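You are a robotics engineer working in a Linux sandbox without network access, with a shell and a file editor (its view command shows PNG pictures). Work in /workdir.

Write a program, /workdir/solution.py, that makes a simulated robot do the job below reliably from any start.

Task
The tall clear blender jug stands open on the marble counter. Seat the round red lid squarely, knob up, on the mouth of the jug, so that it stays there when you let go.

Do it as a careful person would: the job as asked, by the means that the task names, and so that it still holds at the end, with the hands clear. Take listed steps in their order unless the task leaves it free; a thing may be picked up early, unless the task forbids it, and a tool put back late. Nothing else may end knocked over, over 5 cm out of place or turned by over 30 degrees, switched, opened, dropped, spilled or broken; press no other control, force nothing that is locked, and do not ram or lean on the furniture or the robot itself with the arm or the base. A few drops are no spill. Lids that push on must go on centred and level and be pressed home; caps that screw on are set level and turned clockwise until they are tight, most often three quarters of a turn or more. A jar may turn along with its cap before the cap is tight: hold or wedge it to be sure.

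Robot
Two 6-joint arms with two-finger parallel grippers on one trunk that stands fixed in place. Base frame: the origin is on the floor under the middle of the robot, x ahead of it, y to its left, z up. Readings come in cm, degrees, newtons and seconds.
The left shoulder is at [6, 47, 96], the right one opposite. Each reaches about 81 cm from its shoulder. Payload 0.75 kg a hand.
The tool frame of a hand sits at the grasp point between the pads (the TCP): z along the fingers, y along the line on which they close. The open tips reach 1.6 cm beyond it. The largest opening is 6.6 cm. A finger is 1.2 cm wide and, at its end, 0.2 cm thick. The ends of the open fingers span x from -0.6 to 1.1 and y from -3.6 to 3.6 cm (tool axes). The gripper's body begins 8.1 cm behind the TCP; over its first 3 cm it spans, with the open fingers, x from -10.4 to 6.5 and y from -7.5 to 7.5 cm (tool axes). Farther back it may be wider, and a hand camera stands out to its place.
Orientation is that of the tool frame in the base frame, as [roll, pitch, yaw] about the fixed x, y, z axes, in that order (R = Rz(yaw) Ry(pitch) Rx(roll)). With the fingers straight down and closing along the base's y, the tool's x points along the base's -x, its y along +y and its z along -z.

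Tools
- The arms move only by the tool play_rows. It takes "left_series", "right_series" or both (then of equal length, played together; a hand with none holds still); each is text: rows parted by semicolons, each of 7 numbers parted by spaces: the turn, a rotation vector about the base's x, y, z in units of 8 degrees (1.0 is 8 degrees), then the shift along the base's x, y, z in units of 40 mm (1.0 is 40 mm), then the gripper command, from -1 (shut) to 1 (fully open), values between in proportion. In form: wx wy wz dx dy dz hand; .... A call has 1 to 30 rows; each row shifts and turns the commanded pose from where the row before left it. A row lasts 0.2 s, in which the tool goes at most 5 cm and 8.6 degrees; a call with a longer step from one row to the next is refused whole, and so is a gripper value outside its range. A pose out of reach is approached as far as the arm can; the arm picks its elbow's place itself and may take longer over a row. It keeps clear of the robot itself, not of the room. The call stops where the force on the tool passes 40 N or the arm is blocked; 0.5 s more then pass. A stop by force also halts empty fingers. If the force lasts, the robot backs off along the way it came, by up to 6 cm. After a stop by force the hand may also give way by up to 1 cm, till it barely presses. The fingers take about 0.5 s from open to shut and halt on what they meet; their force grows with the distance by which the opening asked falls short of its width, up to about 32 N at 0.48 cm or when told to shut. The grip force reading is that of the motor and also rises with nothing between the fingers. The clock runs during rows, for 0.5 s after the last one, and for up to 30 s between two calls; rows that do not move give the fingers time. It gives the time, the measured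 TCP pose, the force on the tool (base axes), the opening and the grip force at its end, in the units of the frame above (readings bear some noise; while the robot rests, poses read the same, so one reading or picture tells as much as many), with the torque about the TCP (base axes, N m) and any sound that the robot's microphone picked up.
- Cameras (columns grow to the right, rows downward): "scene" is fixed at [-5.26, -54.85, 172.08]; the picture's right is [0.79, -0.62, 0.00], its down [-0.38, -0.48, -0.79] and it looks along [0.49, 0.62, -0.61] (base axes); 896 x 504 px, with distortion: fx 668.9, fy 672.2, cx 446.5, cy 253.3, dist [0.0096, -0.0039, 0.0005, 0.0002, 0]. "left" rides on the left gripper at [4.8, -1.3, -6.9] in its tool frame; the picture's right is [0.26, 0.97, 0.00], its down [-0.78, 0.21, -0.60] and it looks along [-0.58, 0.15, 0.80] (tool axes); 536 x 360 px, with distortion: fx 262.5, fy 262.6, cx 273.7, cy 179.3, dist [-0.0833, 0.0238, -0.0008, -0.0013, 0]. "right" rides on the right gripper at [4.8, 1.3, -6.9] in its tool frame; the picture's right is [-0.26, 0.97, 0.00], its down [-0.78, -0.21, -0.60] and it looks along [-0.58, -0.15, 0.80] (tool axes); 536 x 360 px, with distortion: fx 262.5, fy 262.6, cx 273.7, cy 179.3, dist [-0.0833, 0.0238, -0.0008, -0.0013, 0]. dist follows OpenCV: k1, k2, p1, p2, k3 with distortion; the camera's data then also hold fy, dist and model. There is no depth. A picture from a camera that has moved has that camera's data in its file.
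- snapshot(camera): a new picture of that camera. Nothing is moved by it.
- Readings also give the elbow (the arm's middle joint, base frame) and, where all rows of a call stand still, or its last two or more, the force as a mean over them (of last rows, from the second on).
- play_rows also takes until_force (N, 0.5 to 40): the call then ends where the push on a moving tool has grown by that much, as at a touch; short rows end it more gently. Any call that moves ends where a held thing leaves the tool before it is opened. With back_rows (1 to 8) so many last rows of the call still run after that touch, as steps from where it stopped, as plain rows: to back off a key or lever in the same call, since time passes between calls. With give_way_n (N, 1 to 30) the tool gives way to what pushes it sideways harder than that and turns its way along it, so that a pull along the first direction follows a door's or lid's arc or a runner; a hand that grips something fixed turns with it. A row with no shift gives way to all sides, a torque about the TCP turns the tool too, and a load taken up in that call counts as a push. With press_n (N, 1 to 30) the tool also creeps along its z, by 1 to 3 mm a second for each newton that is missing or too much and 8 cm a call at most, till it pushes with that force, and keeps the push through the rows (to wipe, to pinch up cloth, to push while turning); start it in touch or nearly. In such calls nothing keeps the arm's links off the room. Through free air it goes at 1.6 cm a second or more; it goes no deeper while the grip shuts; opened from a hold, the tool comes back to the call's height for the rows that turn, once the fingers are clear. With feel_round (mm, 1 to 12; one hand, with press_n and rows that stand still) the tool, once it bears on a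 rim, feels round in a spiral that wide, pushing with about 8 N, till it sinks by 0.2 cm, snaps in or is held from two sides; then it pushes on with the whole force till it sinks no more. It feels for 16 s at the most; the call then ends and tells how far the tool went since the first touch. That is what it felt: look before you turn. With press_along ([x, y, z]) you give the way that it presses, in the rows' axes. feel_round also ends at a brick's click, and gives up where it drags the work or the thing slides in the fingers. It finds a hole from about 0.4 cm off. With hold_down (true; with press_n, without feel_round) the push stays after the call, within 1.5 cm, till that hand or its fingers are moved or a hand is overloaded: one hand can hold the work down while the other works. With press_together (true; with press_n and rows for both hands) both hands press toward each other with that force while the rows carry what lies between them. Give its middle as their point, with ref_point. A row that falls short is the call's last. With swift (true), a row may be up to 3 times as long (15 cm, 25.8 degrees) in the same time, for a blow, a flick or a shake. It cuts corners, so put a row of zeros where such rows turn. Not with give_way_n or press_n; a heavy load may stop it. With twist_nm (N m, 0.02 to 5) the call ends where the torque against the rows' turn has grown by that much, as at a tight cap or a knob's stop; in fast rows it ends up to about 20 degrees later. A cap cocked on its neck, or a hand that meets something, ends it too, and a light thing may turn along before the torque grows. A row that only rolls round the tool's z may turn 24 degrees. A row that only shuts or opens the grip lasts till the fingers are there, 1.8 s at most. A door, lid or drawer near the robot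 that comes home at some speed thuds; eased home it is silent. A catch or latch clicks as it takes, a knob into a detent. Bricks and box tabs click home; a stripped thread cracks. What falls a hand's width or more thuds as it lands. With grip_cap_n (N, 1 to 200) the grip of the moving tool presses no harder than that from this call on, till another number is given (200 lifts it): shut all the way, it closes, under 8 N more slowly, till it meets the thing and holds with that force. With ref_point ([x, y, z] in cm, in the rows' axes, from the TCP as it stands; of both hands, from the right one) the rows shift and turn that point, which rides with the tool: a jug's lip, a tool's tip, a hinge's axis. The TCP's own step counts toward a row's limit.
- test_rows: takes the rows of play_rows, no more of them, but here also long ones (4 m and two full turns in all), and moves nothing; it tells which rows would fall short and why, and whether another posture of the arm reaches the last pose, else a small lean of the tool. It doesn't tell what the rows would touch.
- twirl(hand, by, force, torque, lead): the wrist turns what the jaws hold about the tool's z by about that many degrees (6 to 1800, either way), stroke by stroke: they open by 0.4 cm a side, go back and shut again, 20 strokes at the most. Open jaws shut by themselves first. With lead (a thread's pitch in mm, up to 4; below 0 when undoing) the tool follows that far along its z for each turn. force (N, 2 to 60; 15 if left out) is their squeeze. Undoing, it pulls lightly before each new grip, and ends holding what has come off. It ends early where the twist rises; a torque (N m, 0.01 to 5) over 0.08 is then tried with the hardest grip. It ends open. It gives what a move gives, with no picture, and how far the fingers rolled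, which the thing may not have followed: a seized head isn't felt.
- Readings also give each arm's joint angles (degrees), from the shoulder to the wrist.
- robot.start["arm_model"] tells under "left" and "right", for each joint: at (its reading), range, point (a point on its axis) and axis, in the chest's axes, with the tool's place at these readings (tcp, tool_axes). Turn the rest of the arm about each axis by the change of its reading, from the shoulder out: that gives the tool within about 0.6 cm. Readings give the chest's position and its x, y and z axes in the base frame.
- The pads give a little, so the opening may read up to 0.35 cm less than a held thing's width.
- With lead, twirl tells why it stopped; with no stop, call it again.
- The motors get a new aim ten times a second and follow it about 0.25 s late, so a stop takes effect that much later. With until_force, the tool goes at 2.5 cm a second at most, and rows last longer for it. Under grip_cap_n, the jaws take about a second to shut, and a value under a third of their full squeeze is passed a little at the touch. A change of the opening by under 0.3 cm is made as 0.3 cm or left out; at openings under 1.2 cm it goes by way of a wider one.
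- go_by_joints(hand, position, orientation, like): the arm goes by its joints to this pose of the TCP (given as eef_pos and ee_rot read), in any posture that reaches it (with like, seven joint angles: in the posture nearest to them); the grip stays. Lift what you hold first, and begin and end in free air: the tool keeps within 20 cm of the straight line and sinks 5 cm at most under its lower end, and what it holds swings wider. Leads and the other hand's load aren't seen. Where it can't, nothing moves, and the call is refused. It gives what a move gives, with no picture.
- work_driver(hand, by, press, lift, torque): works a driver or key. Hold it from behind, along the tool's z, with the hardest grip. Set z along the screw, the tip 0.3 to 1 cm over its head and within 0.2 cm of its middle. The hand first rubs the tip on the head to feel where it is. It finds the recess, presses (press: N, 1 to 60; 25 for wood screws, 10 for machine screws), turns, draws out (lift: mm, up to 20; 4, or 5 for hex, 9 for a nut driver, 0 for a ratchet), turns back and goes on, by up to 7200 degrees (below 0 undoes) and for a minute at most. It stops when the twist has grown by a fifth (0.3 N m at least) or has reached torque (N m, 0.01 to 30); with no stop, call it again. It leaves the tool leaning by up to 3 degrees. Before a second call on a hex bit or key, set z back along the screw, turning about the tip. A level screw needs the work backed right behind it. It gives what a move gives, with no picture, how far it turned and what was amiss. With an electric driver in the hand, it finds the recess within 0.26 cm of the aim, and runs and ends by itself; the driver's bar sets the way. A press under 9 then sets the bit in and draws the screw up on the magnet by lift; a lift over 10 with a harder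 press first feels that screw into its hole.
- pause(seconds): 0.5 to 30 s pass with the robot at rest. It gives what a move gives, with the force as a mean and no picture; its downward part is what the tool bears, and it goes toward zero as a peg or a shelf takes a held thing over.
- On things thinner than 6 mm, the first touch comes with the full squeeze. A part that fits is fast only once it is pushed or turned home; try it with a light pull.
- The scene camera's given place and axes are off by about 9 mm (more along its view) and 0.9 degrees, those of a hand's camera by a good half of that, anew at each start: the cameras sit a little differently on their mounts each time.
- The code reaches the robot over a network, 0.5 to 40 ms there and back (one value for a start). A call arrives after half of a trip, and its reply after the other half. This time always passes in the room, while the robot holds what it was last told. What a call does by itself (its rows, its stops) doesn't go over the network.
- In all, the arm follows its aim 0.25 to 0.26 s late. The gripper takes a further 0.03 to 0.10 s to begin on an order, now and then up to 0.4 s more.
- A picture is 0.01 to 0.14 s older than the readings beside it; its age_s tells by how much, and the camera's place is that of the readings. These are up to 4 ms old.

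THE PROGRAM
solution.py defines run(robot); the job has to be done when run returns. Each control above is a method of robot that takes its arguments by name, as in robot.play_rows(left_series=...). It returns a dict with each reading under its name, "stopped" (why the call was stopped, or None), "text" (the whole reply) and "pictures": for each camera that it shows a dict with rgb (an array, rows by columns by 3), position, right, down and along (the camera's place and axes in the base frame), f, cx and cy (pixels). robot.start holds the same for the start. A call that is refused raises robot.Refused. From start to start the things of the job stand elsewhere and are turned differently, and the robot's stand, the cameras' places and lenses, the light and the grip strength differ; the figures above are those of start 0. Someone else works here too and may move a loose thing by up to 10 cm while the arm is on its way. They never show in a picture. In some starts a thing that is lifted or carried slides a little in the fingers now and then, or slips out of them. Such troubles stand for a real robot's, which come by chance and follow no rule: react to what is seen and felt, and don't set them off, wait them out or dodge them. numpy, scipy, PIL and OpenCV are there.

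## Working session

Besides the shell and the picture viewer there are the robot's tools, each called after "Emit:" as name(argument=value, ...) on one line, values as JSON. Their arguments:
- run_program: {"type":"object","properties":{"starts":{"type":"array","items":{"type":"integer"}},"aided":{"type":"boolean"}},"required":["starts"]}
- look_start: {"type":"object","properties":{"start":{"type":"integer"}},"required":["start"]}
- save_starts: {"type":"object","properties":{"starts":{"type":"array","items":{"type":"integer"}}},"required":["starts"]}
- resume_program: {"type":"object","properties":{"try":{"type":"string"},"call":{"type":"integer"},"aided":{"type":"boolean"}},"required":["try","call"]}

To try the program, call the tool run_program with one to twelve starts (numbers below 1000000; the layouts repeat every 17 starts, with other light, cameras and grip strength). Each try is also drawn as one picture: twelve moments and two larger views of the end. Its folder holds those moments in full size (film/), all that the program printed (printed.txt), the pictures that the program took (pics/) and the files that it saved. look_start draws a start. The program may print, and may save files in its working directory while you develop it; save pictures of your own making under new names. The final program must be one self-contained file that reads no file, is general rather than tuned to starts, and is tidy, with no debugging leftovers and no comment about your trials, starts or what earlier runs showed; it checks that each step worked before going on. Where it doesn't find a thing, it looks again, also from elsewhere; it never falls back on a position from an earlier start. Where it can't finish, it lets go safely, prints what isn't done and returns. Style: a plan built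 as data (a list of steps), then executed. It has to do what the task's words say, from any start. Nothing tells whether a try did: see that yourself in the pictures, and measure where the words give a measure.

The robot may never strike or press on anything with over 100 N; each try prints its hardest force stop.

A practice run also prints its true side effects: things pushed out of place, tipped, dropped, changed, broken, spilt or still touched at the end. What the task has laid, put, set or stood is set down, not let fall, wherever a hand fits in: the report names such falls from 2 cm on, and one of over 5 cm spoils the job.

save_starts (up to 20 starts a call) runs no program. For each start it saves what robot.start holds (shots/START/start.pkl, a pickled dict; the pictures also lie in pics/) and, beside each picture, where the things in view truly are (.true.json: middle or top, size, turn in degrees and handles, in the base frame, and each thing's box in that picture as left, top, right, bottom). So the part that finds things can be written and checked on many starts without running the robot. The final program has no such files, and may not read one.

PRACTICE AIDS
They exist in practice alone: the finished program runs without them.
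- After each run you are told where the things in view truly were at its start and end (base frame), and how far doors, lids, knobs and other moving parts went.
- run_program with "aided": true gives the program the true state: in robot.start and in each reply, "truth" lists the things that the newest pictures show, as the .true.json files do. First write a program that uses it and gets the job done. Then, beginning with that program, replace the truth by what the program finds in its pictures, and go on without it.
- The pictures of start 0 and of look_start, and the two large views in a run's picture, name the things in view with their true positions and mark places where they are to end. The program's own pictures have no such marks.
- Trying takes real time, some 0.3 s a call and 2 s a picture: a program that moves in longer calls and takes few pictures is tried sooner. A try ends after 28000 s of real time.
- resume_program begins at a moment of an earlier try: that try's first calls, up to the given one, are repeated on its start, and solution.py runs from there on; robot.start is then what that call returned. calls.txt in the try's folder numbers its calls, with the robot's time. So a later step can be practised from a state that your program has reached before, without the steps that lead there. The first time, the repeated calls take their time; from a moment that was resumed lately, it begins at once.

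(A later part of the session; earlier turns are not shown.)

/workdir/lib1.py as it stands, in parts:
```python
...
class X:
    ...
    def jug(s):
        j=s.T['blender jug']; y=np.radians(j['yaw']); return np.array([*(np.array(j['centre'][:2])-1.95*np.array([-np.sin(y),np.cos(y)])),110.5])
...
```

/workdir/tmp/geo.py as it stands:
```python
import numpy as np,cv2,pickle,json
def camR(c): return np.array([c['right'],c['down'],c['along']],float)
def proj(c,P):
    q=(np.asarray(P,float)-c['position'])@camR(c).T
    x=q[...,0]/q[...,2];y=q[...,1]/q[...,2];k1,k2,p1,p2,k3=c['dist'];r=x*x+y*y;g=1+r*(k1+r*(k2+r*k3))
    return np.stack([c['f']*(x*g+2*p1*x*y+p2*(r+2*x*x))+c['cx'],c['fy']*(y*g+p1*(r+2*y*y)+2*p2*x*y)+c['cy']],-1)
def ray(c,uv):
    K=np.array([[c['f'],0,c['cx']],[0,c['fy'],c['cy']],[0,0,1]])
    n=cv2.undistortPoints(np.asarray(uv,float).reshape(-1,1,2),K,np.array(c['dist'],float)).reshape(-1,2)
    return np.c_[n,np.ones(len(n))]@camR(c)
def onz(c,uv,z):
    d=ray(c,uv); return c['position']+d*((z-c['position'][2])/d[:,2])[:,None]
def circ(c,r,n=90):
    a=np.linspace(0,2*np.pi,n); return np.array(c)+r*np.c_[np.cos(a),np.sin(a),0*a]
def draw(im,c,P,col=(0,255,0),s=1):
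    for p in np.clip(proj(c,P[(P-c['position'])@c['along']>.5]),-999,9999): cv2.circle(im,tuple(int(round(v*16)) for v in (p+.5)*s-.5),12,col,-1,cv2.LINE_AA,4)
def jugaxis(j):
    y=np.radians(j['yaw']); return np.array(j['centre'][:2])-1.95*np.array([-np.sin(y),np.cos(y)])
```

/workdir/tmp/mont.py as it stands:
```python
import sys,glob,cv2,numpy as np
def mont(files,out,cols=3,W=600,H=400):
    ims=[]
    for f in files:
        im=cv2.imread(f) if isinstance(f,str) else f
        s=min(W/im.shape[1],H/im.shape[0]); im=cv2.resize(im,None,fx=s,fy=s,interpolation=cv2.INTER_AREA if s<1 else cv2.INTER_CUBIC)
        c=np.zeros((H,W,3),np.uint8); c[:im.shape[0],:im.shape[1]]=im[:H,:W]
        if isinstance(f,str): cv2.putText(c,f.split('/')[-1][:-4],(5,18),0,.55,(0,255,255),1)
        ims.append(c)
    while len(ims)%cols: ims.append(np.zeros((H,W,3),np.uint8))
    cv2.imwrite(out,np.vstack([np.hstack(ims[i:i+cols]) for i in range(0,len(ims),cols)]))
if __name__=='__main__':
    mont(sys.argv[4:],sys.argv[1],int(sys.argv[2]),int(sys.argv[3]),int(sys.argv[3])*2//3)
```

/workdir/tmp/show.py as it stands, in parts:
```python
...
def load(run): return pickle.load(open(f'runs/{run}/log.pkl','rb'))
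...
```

View /workdir/tmp/m.png

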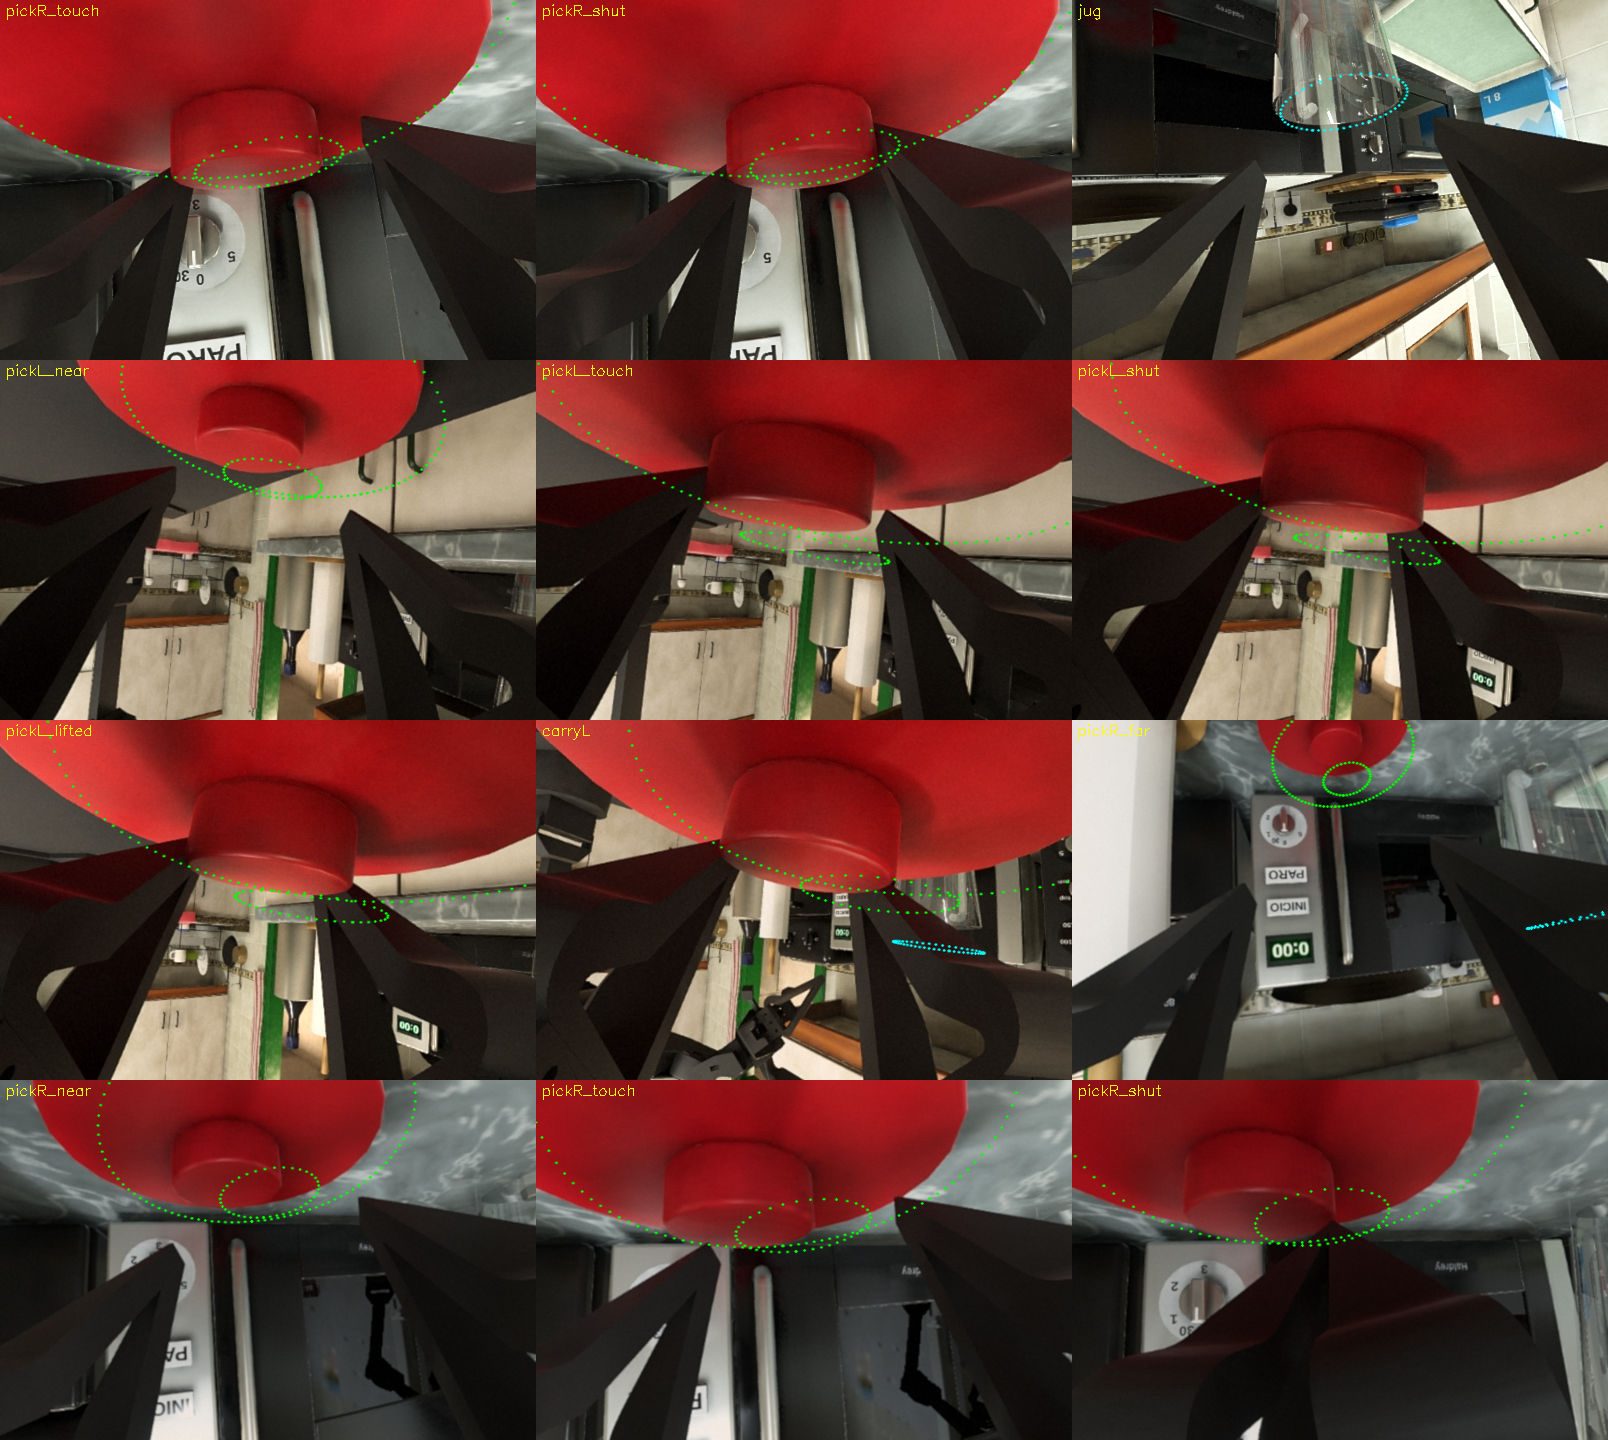

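```bash
cd /workdir; cat > tmp/fing.py <<'E'
import pickle,numpy as np,cv2,sys
sys.path.insert(0,'tmp')
from geo import *
from scipy.spatial.transform import Rotation as Rot
rows=[]
for h in ('right','left'):
  ims=[]
  for s in range(0,20,2):
    st=pickle.load(open(f'shots/{s}/start.pkl','rb')); c=st['pictures'][h]
    R=Rot.from_euler('xyz',st[h+'_ee_rot'],degrees=True).as_matrix(); p=np.array(st[h+'_eef_pos'])
    if s<6: print(h,((c['position']-p)@R).round(2),(camR(c)@R).round(3).tolist(),c['f'],c['cx'],c['cy'],c['dist'],c['rgb'].shape)
    im=(255*(c['rgb'][:,:,::-1]/255.)**.6).astype(np.uint8).copy()
    for y in (-3.3,3.3):
        draw(im,c,p+np.array([[-.6,y,1.6],[.6,y,1.6],[0,y,0]])@R.T,(0,255,0))
    ims.append(im[80:260,120:430])
  rows+=[np.hstack(ims[:5]),np.hstack(ims[5:])]
cv2.imwrite('tmp/m.png',np.vstack(rows))
E
python3 tmp/fing.py
```

```text
right [ 4.66  1.3  -6.98] [[-0.257, 0.967, -0.001], [-0.775, -0.206, -0.597], [-0.577, -0.153, 0.802]] 262.5 273.7 179.3 [-0.0833  0.0238 -0.0008 -0.0013  0.    ] (360, 536, 3)
right [ 4.88  1.16 -6.98] [[-0.255, 0.967, -0.002], [-0.776, -0.206, -0.597], [-0.577, -0.151, 0.802]] 262.5 273.7 179.3 [-0.0833  0.0238 -0.0008 -0.0013  0.    ] (360, 536, 3)
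right [ 4.84  1.18 -6.98] [[-0.255, 0.967, -0.001], [-0.775, -0.205, -0.598], [-0.578, -0.152, 0.802]] 262.5 273.7 179.3 [-0.0833  0.0238 -0.0008 -0.0013  0.    ] (360, 536, 3)
left [ 4.75 -1.18 -6.88] [[0.256, 0.967, 0.001], [-0.775, 0.206, -0.598], [-0.578, 0.152, 0.801]] 262.5 273.7 179.3 [-0.0833  0.0238 -0.0008 -0.0013  0.    ] (360, 536, 3)
left [ 4.73 -1.35 -6.88] [[0.257, 0.966, -0.001], [-0.775, 0.205, -0.598], [-0.578, 0.154, 0.802]] 262.5 273.7 179.3 [-0.0833  0.0238 -0.0008 -0.0013  0.    ] (360, 536, 3)
left [ 4.74 -1.31 -6.88] [[0.257, 0.966, 0.0], [-0.775, 0.207, -0.598], [-0.578, 0.154, 0.802]] 262.5 273.7 179.3 [-0.0833  0.0238 -0.0008 -0.0013  0.    ] (360, 536, 3)
```

View /workdir/tmp/m.png

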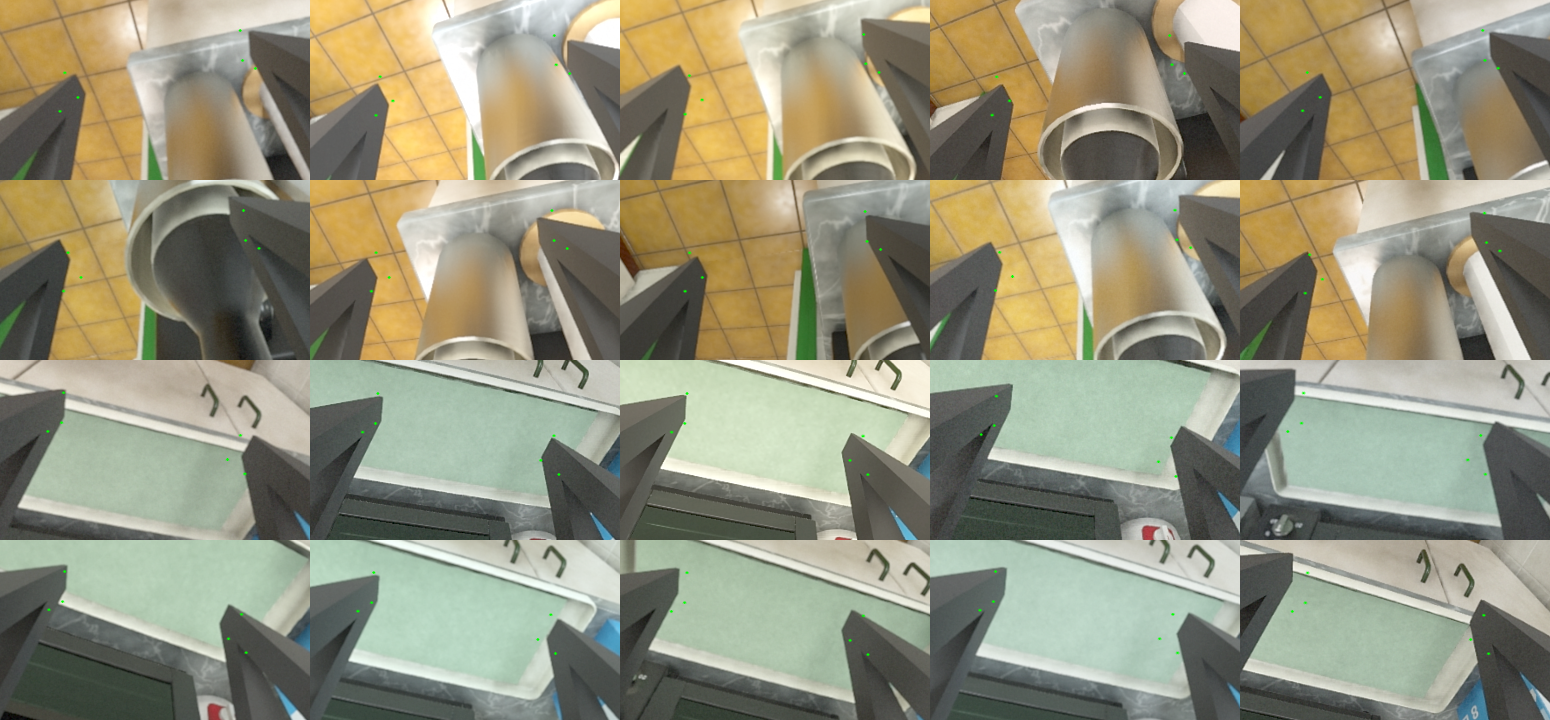

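Emit:
save_starts(starts=[20,21,22,23,24,25,26,27,28,29,30,31,32,33,34,35,36,37,38,39])

```text
shots/20: start.pkl, pics/000_scene.true.json, pics/000_right.true.json, pics/000_left.true.json
shots/21: start.pkl, pics/000_scene.true.json, pics/000_right.true.json, pics/000_left.true.json
shots/22: start.pkl, pics/000_scene.true.json, pics/000_right.true.json, pics/000_left.true.json
shots/23: start.pkl, pics/000_scene.true.json, pics/000_right.true.json, pics/000_left.true.json
shots/24: start.pkl, pics/000_scene.true.json, pics/000_right.true.json, pics/000_left.true.json
shots/25: start.pkl, pics/000_scene.true.json, pics/000_right.true.json, pics/000_left.true.json
shots/26: start.pkl, pics/000_scene.true.json, pics/000_right.true.json, pics/000_left.true.json
shots/27: start.pkl, pics/000_scene.true.json, pics/000_right.true.json, pics/000_left.true.json
shots/28: start.pkl, pics/000_scene.true.json, pics/000_right.true.json, pics/000_left.true.json
shots/29: start.pkl, pics/000_scene.true.json, pics/000_right.true.json, pics/000_left.true.json
shots/30: start.pkl, pics/000_scene.true.json, pics/000_right.true.json, pics/000_left.true.json
shots/31: start.pkl, pics/000_scene.true.json, pics/000_right.true.json, pics/000_left.true.json
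shots/32: start.pkl, pics/000_scene.true.json, pics/000_right.true.json, pics/000_left.true.json
shots/33: start.pkl, pics/000_scene.true.json, pics/000_right.true.json, pics/000_left.true.json
shots/34: start.pkl, pics/000_scene.true.json, pics/000_right.true.json, pics/000_left.true.json
shots/35: start.pkl, pics/000_scene.true.json, pics/000_right.true.json, pics/000_left.true.json
shots/36: start.pkl, pics/000_scene.true.json, pics/000_right.true.json, pics/000_left.true.json
shots/37: start.pkl, pics/000_scene.true.json, pics/000_right.true.json, pics/000_left.true.json
shots/38: start.pkl, pics/000_scene.true.json, pics/000_right.true.json, pics/000_left.true.json
shots/39: start.pkl, pics/000_scene.true.json, pics/000_right.true.json, pics/000_left.true.json
```

Emit:
save_starts(starts=[40,41,42,43,44,45,46,47,48,49,50,51,52,53,54,55,56,57,58,59])

```text
shots/40: start.pkl, pics/000_scene.true.json, pics/000_right.true.json, pics/000_left.true.json
shots/41: start.pkl, pics/000_scene.true.json, pics/000_right.true.json, pics/000_left.true.json
shots/42: start.pkl, pics/000_scene.true.json, pics/000_right.true.json, pics/000_left.true.json
shots/43: start.pkl, pics/000_scene.true.json, pics/000_right.true.json, pics/000_left.true.json
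shots/44: start.pkl, pics/000_scene.true.json, pics/000_right.true.json, pics/000_left.true.json
shots/45: start.pkl, pics/000_scene.true.json, pics/000_right.true.json, pics/000_left.true.json
shots/46: start.pkl, pics/000_scene.true.json, pics/000_right.true.json, pics/000_left.true.json
shots/47: start.pkl, pics/000_scene.true.json, pics/000_right.true.json, pics/000_left.true.json
shots/48: start.pkl, pics/000_scene.true.json, pics/000_right.true.json, pics/000_left.true.json
shots/49: start.pkl, pics/000_scene.true.json, pics/000_right.true.json, pics/000_left.true.json
shots/50: start.pkl, pics/000_scene.true.json, pics/000_right.true.json, pics/000_left.true.json
shots/51: start.pkl, pics/000_scene.true.json, pics/000_right.true.json, pics/000_left.true.json
shots/52: start.pkl, pics/000_scene.true.json, pics/000_right.true.json, pics/000_left.true.json
shots/53: start.pkl, pics/000_scene.true.json, pics/000_right.true.json, pics/000_left.true.json
shots/54: start.pkl, pics/000_scene.true.json, pics/000_right.true.json, pics/000_left.true.json
shots/55: start.pkl, pics/000_scene.true.json, pics/000_right.true.json, pics/000_left.true.json
shots/56: start.pkl, pics/000_scene.true.json, pics/000_right.true.json, pics/000_left.true.json
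shots/57: start.pkl, pics/000_scene.true.json, pics/000_right.true.json, pics/000_left.true.json
shots/58: start.pkl, pics/000_scene.true.json, pics/000_right.true.json, pics/000_left.true.json
shots/59: start.pkl, pics/000_scene.true.json, pics/000_right.true.json, pics/000_left.true.json
```

```bash
cd /workdir; cat > tmp/fing2.py <<'E'
import pickle,numpy as np,cv2,sys,os
sys.path.insert(0,'tmp')
from geo import *
from scipy.optimize import minimize
from scipy.ndimage import map_coordinates as mc
data=[]
for s in range(60):
  if not os.path.exists(f'shots/{s}/start.pkl'): continue
  st=pickle.load(open(f'shots/{s}/start.pkl','rb'))
  for h,sg in (('right',1),('left',-1)):
    c=dict(st['pictures'][h])
    c.update(position=np.array([4.8,1.3*sg,-6.9]),right=np.array([-.256*sg,.967,0]),down=np.array([-.775,-.206*sg,-.597]),along=np.array([-.577,-.153*sg,.802]))
    g=cv2.GaussianBlur(np.log(c['rgb'].max(2)+15.),(0,0),1.)
    data.append((s,h,c,g))
def edges(m):
    xa,xb,z,a,b,cc=m; P=[];T=[]
    for s in (1,-1):
        A=np.array([xa,3.3*s,z]);B=np.array([xb,3.3*s,z])
        for o,d,L,n in ((A,np.array([b,cc*s,-1]),2.2,14),(B,np.array([-a,0,-1]),2.6,14),(A,B-A,1,6)):
            t=np.linspace(.1,.95,n)*L; P.append(o+t[:,None]*d); T.append(np.tile(d*s*(1 if n==14 and o is A else -1),(n,1)))
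    return np.vstack(P),np.vstack(T)
def score(c,g,P,T,sh,w=1.5):
    Q=P+sh[...,None,:]; u=proj(c,Q); t=proj(c,Q+.01*T)-u; t/=np.linalg.norm(t,axis=-1,keepdims=True); n=t[...,::-1]*[1,-1]
    f=lambda u: mc(g,[u[...,1],u[...,0]],order=1,mode='nearest')
    return np.tanh((f(u+w*n)-f(u-w*n))/.7).mean(-1)
m=np.array([.6,-.6,1.6,.15,.15,.35])
G=np.stack(np.meshgrid(*[np.arange(-1.2,1.21,.1)]*2,np.arange(-1,1.01,.25)),-1).reshape(-1,3)
P,T=edges(m); sc=score(*data[1][2:],P,T,G@camR(data[1][2]),4); sgn=1 if sc.max()>-sc.min() else -1; print('sign',sgn,sc.max(),sc.min())
for it in range(4):
    P,T=edges(m); T=T*sgn; S=[];V=[]
    for s,h,c,g in data:
        GG=G@camR(c); x=GG[score(c,g,P,T,GG,4).argmax()] if it<3 else old[len(S)]
        for w in (3,1.5): r=minimize(lambda x:-score(c,g,P,T,x,w),x,method='Nelder-Mead',options=dict(initial_simplex=x+np.vstack([np.zeros(3),.1*np.eye(3)]),xatol=.005)); x=r.x
        S.append(x);V.append(-r.fun)
    S=np.array(S); old=S
    def tot(mm):
        P,T=edges(np.r_[m[0],mm[0],m[2],mm[1:]]); return -np.mean([score(c,g,P,T*sgn,x,2.5 if it<2 else 1.5) for (s,h,c,g),x in zip(data[::2]+data[1::4],list(S[::2])+list(S[1::4]))])
    x0=m[[1,3,4,5]]; r=minimize(tot,x0,method='Nelder-Mead',options=dict(initial_simplex=x0+np.vstack([np.zeros(4),.05*np.eye(4)]),xatol=.003,maxfev=200)); m[[1,3,4,5]]=r.x
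    print(m.round(3),'score',np.mean(V).round(2),np.min(V).round(2),'mean',S[::2].mean(0).round(2),S[1::2].mean(0).round(2),'sd',S.std(0).round(2))
ims=[]
for k in list(np.argsort(V)[:4])+[0,1,2,3]:
    s,h,c,g=data[k]; im=(255*(c['rgb'][:,:,::-1]/255.)**.6).astype(np.uint8).copy(); draw(im,c,P+S[k]); ims.append(im[60:300,60:480])
cv2.imwrite('tmp/m.png',np.vstack([np.hstack(ims[:4]),np.hstack(ims[4:])]))
E
time python3 tmp/fing2.py
```

```text
sign 1 0.8837224814976775 -0.16533247727722408
[ 0.6   -0.582  1.6    0.155  0.179  0.306] score 0.65 0.39 mean [0.43 0.17 0.01] [ 0.41 -0.14  0.16] sd [0.38 0.34 0.5 ]
[ 0.6   -0.56   1.6    0.16   0.192  0.299] score 0.67 0.4 mean [0.42 0.18 0.  ] [ 0.4  -0.14  0.15] sd [0.38 0.34 0.5 ]
[ 0.6   -0.529  1.6    0.169  0.192  0.33 ] score 0.69 0.4 mean [0.41 0.18 0.  ] [ 0.38 -0.14  0.16] sd [0.38 0.34 0.5 ]
[ 0.6   -0.512  1.6    0.169  0.195  0.344] score 0.7 0.41 mean [0.39 0.18 0.01] [ 0.37 -0.14  0.17] sd [0.38 0.34 0.5 ]
real	0m38.074s
user	0m32.717s
sys	0m4.622s
```

View /workdir/tmp/m.png

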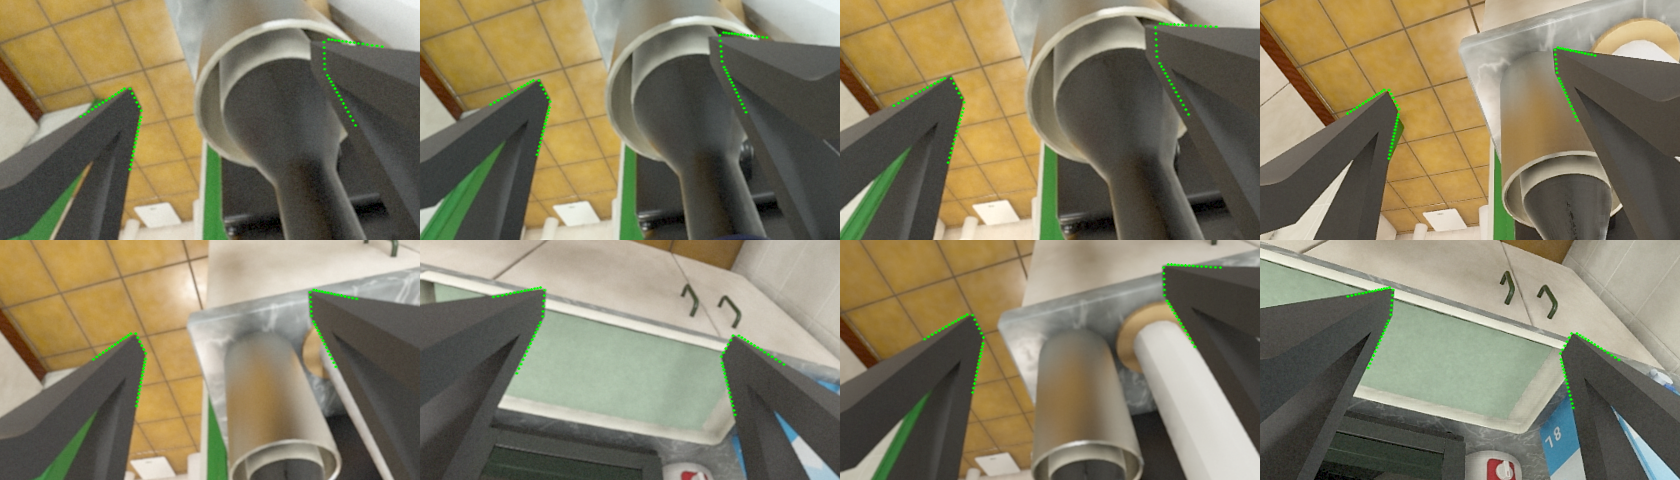

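```bash
cd /workdir; mkdir -p src; cat > src/a_head.py <<'E'
"""Seat the red lid on the blender jug."""
import cv2
import numpy as np
from scipy.ndimage import map_coordinates
from scipy.optimize import least_squares, minimize
from scipy.spatial.transform import Rotation

UP = np.array([0.0, 0.0, 1.0])

# Sizes and heights in cm.
COUNTER_Z, DECK_Z = 90.0, 83.3
LID_RADIUS, LID_THICKNESS = 6.87, 2.2
KNOB_RADIUS, KNOB_TOP = 2.3, 4.0
JUG_HEIGHT, RIM_RADIUS, FOOT_RADIUS = 20.5, 6.57, 4.5
RIM_Z = COUNTER_Z + JUG_HEIGHT

E
cat > src/b_geom.py <<'E'

# ------------------------------------------------------------------ geometry

def unit(v):
    return v / np.maximum(np.linalg.norm(v, axis=-1, keepdims=True), 1e-9)


def flat(v):
    """The horizontal part of a vector."""
    return np.asarray(v, float) * [1, 1, 0]


def turn_between(a, b):
    """The least rotation that takes direction a to direction b."""
    a, b = unit(a), unit(b)
    normal = np.cross(a, b)
    return Rotation.from_rotvec(unit(normal) * np.arctan2(np.linalg.norm(normal), a @ b)).as_matrix()


def degrees_between(a, b):
    return np.degrees(np.arccos(np.clip(unit(a) @ unit(b), -1, 1)))


def axis_of(pose):
    """A round thing's pose is five numbers: its centre and the two slopes of its axis."""
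    return unit(np.concatenate([pose[..., 3:], np.ones_like(pose[..., :1])], -1))


def round_pose(centre, axis=UP):
    return np.r_[centre, axis[:2] / axis[2]]


def spokes(pose, angles):
    """Unit vectors across a round thing's axis; angle 0 is about the base's x."""
    axis = axis_of(pose)
    first = unit(np.cross([0.0, 1.0, 0.0], axis))[..., None, :]
    second = np.cross(axis[..., None, :], first)
    return np.cos(angles)[..., None] * first + np.sin(angles)[..., None] * second


def ring(pose, radius, height, count=48):
    angles = np.arange(count) * 2 * np.pi / count
    return (pose[..., :3] + height * axis_of(pose))[..., None, :] + radius * spokes(pose, angles)


def sample(image, pixels):
    return map_coordinates(image, [pixels[..., 1], pixels[..., 0]], order=1, mode="nearest")


def blurred(image, sigma):
    return cv2.GaussianBlur(np.asarray(image, np.float32), (0, 0), sigma)


class View:
    """A picture with its camera; `hidden` marks the pixels that the fingers may cover."""

    def __init__(self, picture):
        self.rgb = np.asarray(picture["rgb"], np.float32)
        self.origin = np.array(picture["position"], float)
        self.axes = np.array([picture[name] for name in ("right", "down", "along")], float)
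        self.focal = np.array([picture["f"], picture.get("fy", picture["f"])], float)
        self.middle = np.array([picture["cx"], picture["cy"]], float)
        self.dist = np.array(picture.get("dist", np.zeros(5)), float)
        self.size = np.array(self.rgb.shape[1::-1])
        self.hidden = np.zeros(self.rgb.shape[:2], np.uint8)

    def to_plane(self, points):
        """Points on the camera's undistorted picture plane, at distance 1."""
        local = (points - self.origin) @ self.axes.T
        return local[..., :2] / np.maximum(local[..., 2:], 0.3)

    def project(self, points):
        x, y = np.moveaxis(self.to_plane(points), -1, 0)
        k1, k2, p1, p2, k3 = self.dist
        r2 = np.minimum(x * x + y * y, 3.0)
        gain = 1 + r2 * (k1 + r2 * (k2 + r2 * k3))
        u = x * gain + 2 * p1 * x * y + p2 * (r2 + 2 * x * x)
        v = y * gain + 2 * p2 * x * y + p1 * (r2 + 2 * y * y)
        return np.stack([u, v], -1) * self.focal + self.middle

    def undistort(self, pixels):
        bent = ((pixels - self.middle) / self.focal).reshape(-1, 1, 2)
        until = (cv2.TERM_CRITERIA_COUNT, 20, 0)
        return cv2.undistortPointsIter(bent, np.eye(3), self.dist, None, None, until).reshape(-1, 2)

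    def rays(self, pixels):
        plane = self.undistort(pixels)
        return unit(np.c_[plane, np.ones(len(plane))] @ self.axes)

    def curve(self, points, tangents):
        """The pixels of points on a curve and the curve's normals there."""
        pixels = self.project(points)
        along = unit(self.project(points + 0.01 * tangents) - pixels)
        return pixels, along[..., ::-1] * [1, -1]

    def shows(self, pixels, margin=3):
        inside = np.all((pixels >= margin) & (pixels < self.size - margin), -1)
        u, v = np.moveaxis(np.clip(pixels, 0, self.size - 1).astype(int), -1, 0)
        return inside & (self.hidden[v, u] == 0)

E
cat > src/c_fingers.py <<'E'

# --------------------------------------------------------- seeing the fingers

TIP_FRONT, TIP_BACK, TIP_Z = 1.0, -0.12, 1.65


def finger_corners(opening, side):
    """A finger's two tip corners, each with the way its edge runs back (tool axes)."""
    y = side * opening / 2
    return (np.array([TIP_FRONT, y, TIP_Z]), np.array([0.195, 0.34 * side, -1.0]),
            np.array([TIP_BACK, y, TIP_Z]), np.array([-0.17, 0.0, -1.0]))


def finger_outline(opening):
    points, tangents = [], []
    for side in (1, -1):
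        front, outer, back, inner = finger_corners(opening, side)
        edges = ((front, 2.2 * outer, 1, 14), (back, 2.6 * inner, -1, 14), (front, back - front, -1, 6))
        for corner, edge, sense, count in edges:
            points.append(corner + np.linspace(0.1, 0.95, count)[:, None] * edge)
            tangents.append(np.tile(sense * side * unit(edge), (count, 1)))
    return np.vstack(points), np.vstack(tangents)


def camera_offset(shots):
    """How far a hand's camera sits from its nominal place (tool axes), from where its
    dark fingers show. A shot is (view, TCP, tool axes, opening)."""
    shades = [blurred(np.log(view.rgb.max(2) + 15), 1.0) for view, *_ in shots]

    def contrast(offset, reach):
        total = 0
        for (view, tcp, axes, opening), shade in zip(shots, shades):
            points, tangents = finger_outline(opening)
            pixels, normals = view.curve(tcp + (points - offset[..., None, :]) @ axes.T, tangents @ axes.T)
            step = sample(shade, pixels + reach * normals) - sample(shade, pixels - reach * normals)
            total = total + np.tanh(step / 0.7).mean(-1)
        return total / len(shots)

    view, _, axes, _ = shots[0]
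    across, deep = np.arange(-1.4, 1.41, 0.12), np.arange(-1.5, 1.51, 0.3)
    grid = np.stack(np.meshgrid(across, across, deep), -1).reshape(-1, 3) @ view.axes @ axes
    offset = grid[contrast(grid, 4).argmax()]
    for reach in (3, 1.5):
        simplex = offset + np.vstack([np.zeros(3), 0.1 * np.eye(3)])
        offset = minimize(lambda x: -contrast(x, reach), offset, method="Nelder-Mead",
                          options={"initial_simplex": simplex, "xatol": 0.005}).x
    return offset


def mask_fingers(view, tcp, axes, opening):
    for side in (1, -1):
        front, outer, back, inner = finger_corners(opening, side)
        outer, inner = outer + [0.08, 0.1 * side, 0], inner - [0.1, 0, 0]
        lengths = np.linspace(0, 7.5, 16)[:, None]
        border = np.vstack([front + lengths * outer, (back + lengths * inner)[::-1]])
        polygon = np.round(view.project(tcp + border @ axes.T)).astype(np.int32)
        cv2.fillPoly(view.hidden, [polygon], 1)
    view.hidden = cv2.dilate(view.hidden, np.ones((9, 9), np.uint8))

E
cat > src/d_lid.py <<'E'

# ------------------------------------------------------------- seeing the lid

def red_mask(view):
    red, green, blue = np.moveaxis(blurred(view.rgb, 0.8), -1, 0)
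    excess = red - np.maximum(green, blue)
    mask = (excess > 25) & (excess > 0.36 * red) & (green - blue < 0.3 * excess) & (view.hidden == 0)
    return cv2.morphologyEx(mask.astype(np.uint8), cv2.MORPH_OPEN, np.ones((3, 3), np.uint8))


def red_outlines(view):
    """The outlines of the largest red patches, to a fraction of a pixel."""
    mask = red_mask(view)
    redness = blurred(view.rgb @ np.float32([1, -0.5, -0.5]), 0.7)
    soft = blurred(mask, 2.5)
    slopes = [cv2.Sobel(soft, cv2.CV_32F, *order) for order in ((1, 0), (0, 1))]
    contours = cv2.findContours(mask, cv2.RETR_EXTERNAL, cv2.CHAIN_APPROX_NONE)[0]
    for contour in sorted(contours, key=cv2.contourArea, reverse=True)[:3]:
        pixels = contour[::1 + len(contour) // 400, 0].astype(float)
        normals = -unit(np.stack([sample(slope, pixels) for slope in slopes], -1))
        steps = np.arange(-4, 4.1, 0.5)
        profile = sample(redness, pixels[:, None] + steps[:, None] * normals[:, None])
        fall = np.maximum(profile[:, :-1] - profile[:, 1:], 0)
        weight = np.maximum(fall - 0.4 * fall.max(1, keepdims=True), 0) + 1e-9
        pixels = pixels + (weight @ (steps[1:] - 0.25) / weight.sum(1))[:, None] * normals
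        crisp = fall.sum(1) > 0.45 * profile.max(1)
        free = view.shows(pixels, 4) & view.shows(pixels + 3 * normals, 0)
        if cv2.contourArea(contour) > 300 and (crisp & free).sum() > 40:
            yield pixels[crisp & free], contour[:, 0].astype(float)


def lid_hulls(view, pose):
    """The outlines of the lid's disc and of its knob on the picture plane."""
    parts = ((LID_RADIUS, 0, LID_THICKNESS), (KNOB_RADIUS, LID_THICKNESS, KNOB_TOP))
    for radius, low, high in parts:
        points = view.to_plane(np.vstack([ring(pose, radius, low), ring(pose, radius, high)]))
        yield points[cv2.convexHull(points.astype(np.float32), returnPoints=False)[:, 0]]


def beyond_lid(view, pose, plane_points):
    """How many pixels outside (+) or inside (-) the lid's outline these points lie."""
    distances = []
    for hull in lid_hulls(view, pose):
        normals = unit(np.roll(hull, -1, 0) - hull)[:, ::-1] * [1, -1]
        distances.append((plane_points @ normals.T - (hull * normals).sum(1)).max(1))
    return np.minimum(*distances) * view.focal[0]


def fit_lid(view, outline, start, expected, spread):
    """Fit the lid's pose (centre of its underside) to an outline. Points that lie well inside
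    the fit count little, since things in front of the lid cut into its outline."""
    points = view.undistort(outline)
    pose = start
    for inner, outer in ((12, 40), (3, 6), (0.8, 0.8)):
        def misfit(x):
            distance = beyond_lid(view, x, points)
            scale = np.where(distance < 0, inner, outer)
            robust = np.sign(distance) * scale * np.sqrt(np.log1p((distance / scale) ** 2))
            return np.r_[robust * 4 / np.sqrt(inner * len(points)), (x - expected) / spread]
        pose = least_squares(misfit, pose, x_scale=[1, 1, 1, 0.1, 0.1], xtol=1e-5, max_nfev=40).x
    return pose, np.abs(beyond_lid(view, pose, points)) < 1.5

E
cat > tmp/tl.py <<'E'
import sys,pickle,time
sys.path.insert(0,'tmp')
from mont import mont
for f in ('a_head','b_geom','c_fingers','d_lid'): exec(open(f'src/{f}.py').read())
def tool(r,h): return np.array(r[h+'_eef_pos'],float),Rotation.from_euler('xyz',r[h+'_ee_rot'],degrees=True).as_matrix()
def dots(im,px,col):
    for p in np.clip(px,-99,2000): cv2.circle(im,tuple(int(round(v*16)) for v in p),10,col,-1,cv2.LINE_AA,4)
def views(run):
    L=pickle.load(open(f'runs/{run}/log.pkl','rb')); off={}
    for h in ('left','right'):
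        sh=[(View(e['pic']),*tool(e['read'],h),e['read'][h+'_opening']) for e in L if e['cam']==h and e['read'][h+'_opening']>6.4][:3]
        if sh: off[h]=camera_offset(sh); print(run,h,'offset',off[h].round(2))
    for e in L:
        v=View(e['pic']); h=e['cam']
        if h!='scene':
            p,R=tool(e['read'],h); v.origin=v.origin+R@off[h]; mask_fingers(v,p,R,e['read'][h+'_opening']); e['p'],e['R']=p,R
        e['v']=v
    return L
if __name__=='__main__':
  ims=[]
  for a in sys.argv[1:]:
    run,idx=a.split(':'); L=views(run); last={}
    for k in map(int,idx.split(',')):
        e=L[k]; v=e['v']; true=np.array(e['truth']['blender lid']['centre'])-[0,0,2]
        t=time.time(); o=next(red_outlines(v),None)
        if o is None: print(k,'none'); continue
        x0=round_pose(true); ex=x0.copy(); ex[3:]=last.get(e['cam'],0)
        x,good=fit_lid(v,o[0],x0,ex,np.array([10,10,10,.1,.1]))
        rel=''
        if 'p' in e:
            Rl=turn_between(axis_of(x),UP)@e['R']; f=unit(flat(Rl[:,2])); d=turn_between(axis_of(x),UP)@(x[:3]+LID_THICKNESS*axis_of(x)-e['p']); rel=np.round([d@f,d@np.cross(UP,f),d[2]],2)
        print(k,e['tag'],'err',(x[:3]-true).round(2),'tilt',np.degrees(x[3:]).round(1),'good',good.sum(),len(good),'plate-tcp',rel,'%.2fs'%(time.time()-t))
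        im=v.rgb[:,:,::-1].astype(np.uint8).copy(); im[v.hidden>0]=im[v.hidden>0]//2+40
        for r,h in ((LID_RADIUS,0),(LID_RADIUS,LID_THICKNESS),(2.3,LID_THICKNESS),(2.3,4)): dots(im,v.project(ring(x,r,h)),(0,255,0))
        dots(im,o[0][~good],(255,255,0)); ims.append(im)
  mont(ims[:16],'tmp/m.png',4,480,322)
E
python3 tmp/tl.py 006_start3:1,2,3,4,11,13,14,24,25,26,28,29,31 006_start9:2,3,5,9,10
```

```text
006_start3 left offset [ 0.2  0.5 -0.2]
006_start3 right offset [ 0.14 -0.32  0.96]
1 pickR_far err [ 0.36 -0.77 -1.56] tilt [ 2.6 -2.4] good 218 218 plate-tcp [ 14.27  -0.68 -17.82] 0.04s
2 pickR_mid err [ 0.59 -0.8  -1.24] tilt [ 2.4 -2.6] good 158 158 plate-tcp [  7.61  -1.34 -10.6 ] 0.04s
3 pickR_near err [ 0.19 -1.15 -1.36] tilt [ 3.  -2.7] good 237 237 plate-tcp [ 6.24 -9.63 -5.78] 0.04s
4 pickR_near err [ 0.55 -0.64 -0.92] tilt [ 1.9 -2.9] good 228 228 plate-tcp [ 3.58 -0.85 -5.79] 0.05s
11 pickR_near err [ 0.6  -0.61 -0.97] tilt [ 2.2 -2.9] good 215 215 plate-tcp [ 3.75 -0.94 -6.33] 0.05s
13 pickR_touch err [ 0.82 -0.62 -0.79] tilt [ 2.4 -2.5] good 88 102 plate-tcp [ 0.6  -0.99 -2.64] 0.08s
14 pickR_shut err [ 0.85 -0.63 -0.71] tilt [ 2.2 -2.6] good 90 96 plate-tcp [ 0.58 -0.38 -2.58] 0.07s
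24 pickL_far err [-3.11  0.29 -1.48] tilt [5.2 0.4] good 176 176 plate-tcp [ 13.6   -2.85 -16.58] 0.06s
25 pickL_mid err [-1.86  0.19 -1.2 ] tilt [5.9 0.5] good 145 145 plate-tcp [ 7.12 -1.31 -9.52] 0.05s
26 pickL_near err [-1.47  0.3  -0.83] tilt [6.5 0.4] good 203 203 plate-tcp [ 2.69 -0.67 -5.63] 0.06s
28 pickL_touch err [-1.05  0.29 -0.73] tilt [5.9 0.2] good 99 103 plate-tcp [-0.86 -0.2  -2.17] 0.07s
29 pickL_shut err [-1.18  0.3  -0.68] tilt [6.4 0.2] good 95 95 plate-tcp [-0.74  0.24 -2.16] 0.07s
31 carryL err [-2.22  1.37 -0.43] tilt [-2.5 13.5] good 40 95 plate-tcp [-4.    1.84 -1.49] 0.14s
006_start9 left offset [-0.56  0.51 -0.03]
006_start9 right offset [-0.12 -0.2   1.38]
2 pickR_mid err [-0.19 -1.27 -1.98] tilt [ 5.1 -3.3] good 154 154 plate-tcp [  7.2   -1.47 -10.57] 0.05s
3 pickR_near err [ 0.31 -1.48 -1.37] tilt [ 4.6 -3.5] good 218 218 plate-tcp [ 3.33 -1.97 -6.38] 0.05s
5 pickR_touch err [ 0.62 -1.6  -1.15] tilt [ 5.  -3.5] good 139 149 plate-tcp [ 0.89 -2.15 -3.65] 0.06s
9 pickR_mid err [-0.39 -1.1  -1.92] tilt [ 5.2 -3.3] good 140 140 plate-tcp [  7.18  -1.38 -11.66] 0.05s
10 pickR_near err [ 0.22 -1.45 -1.41] tilt [ 4.8 -3.5] good 215 215 plate-tcp [ 3.41 -1.88 -6.54] 0.05s
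```

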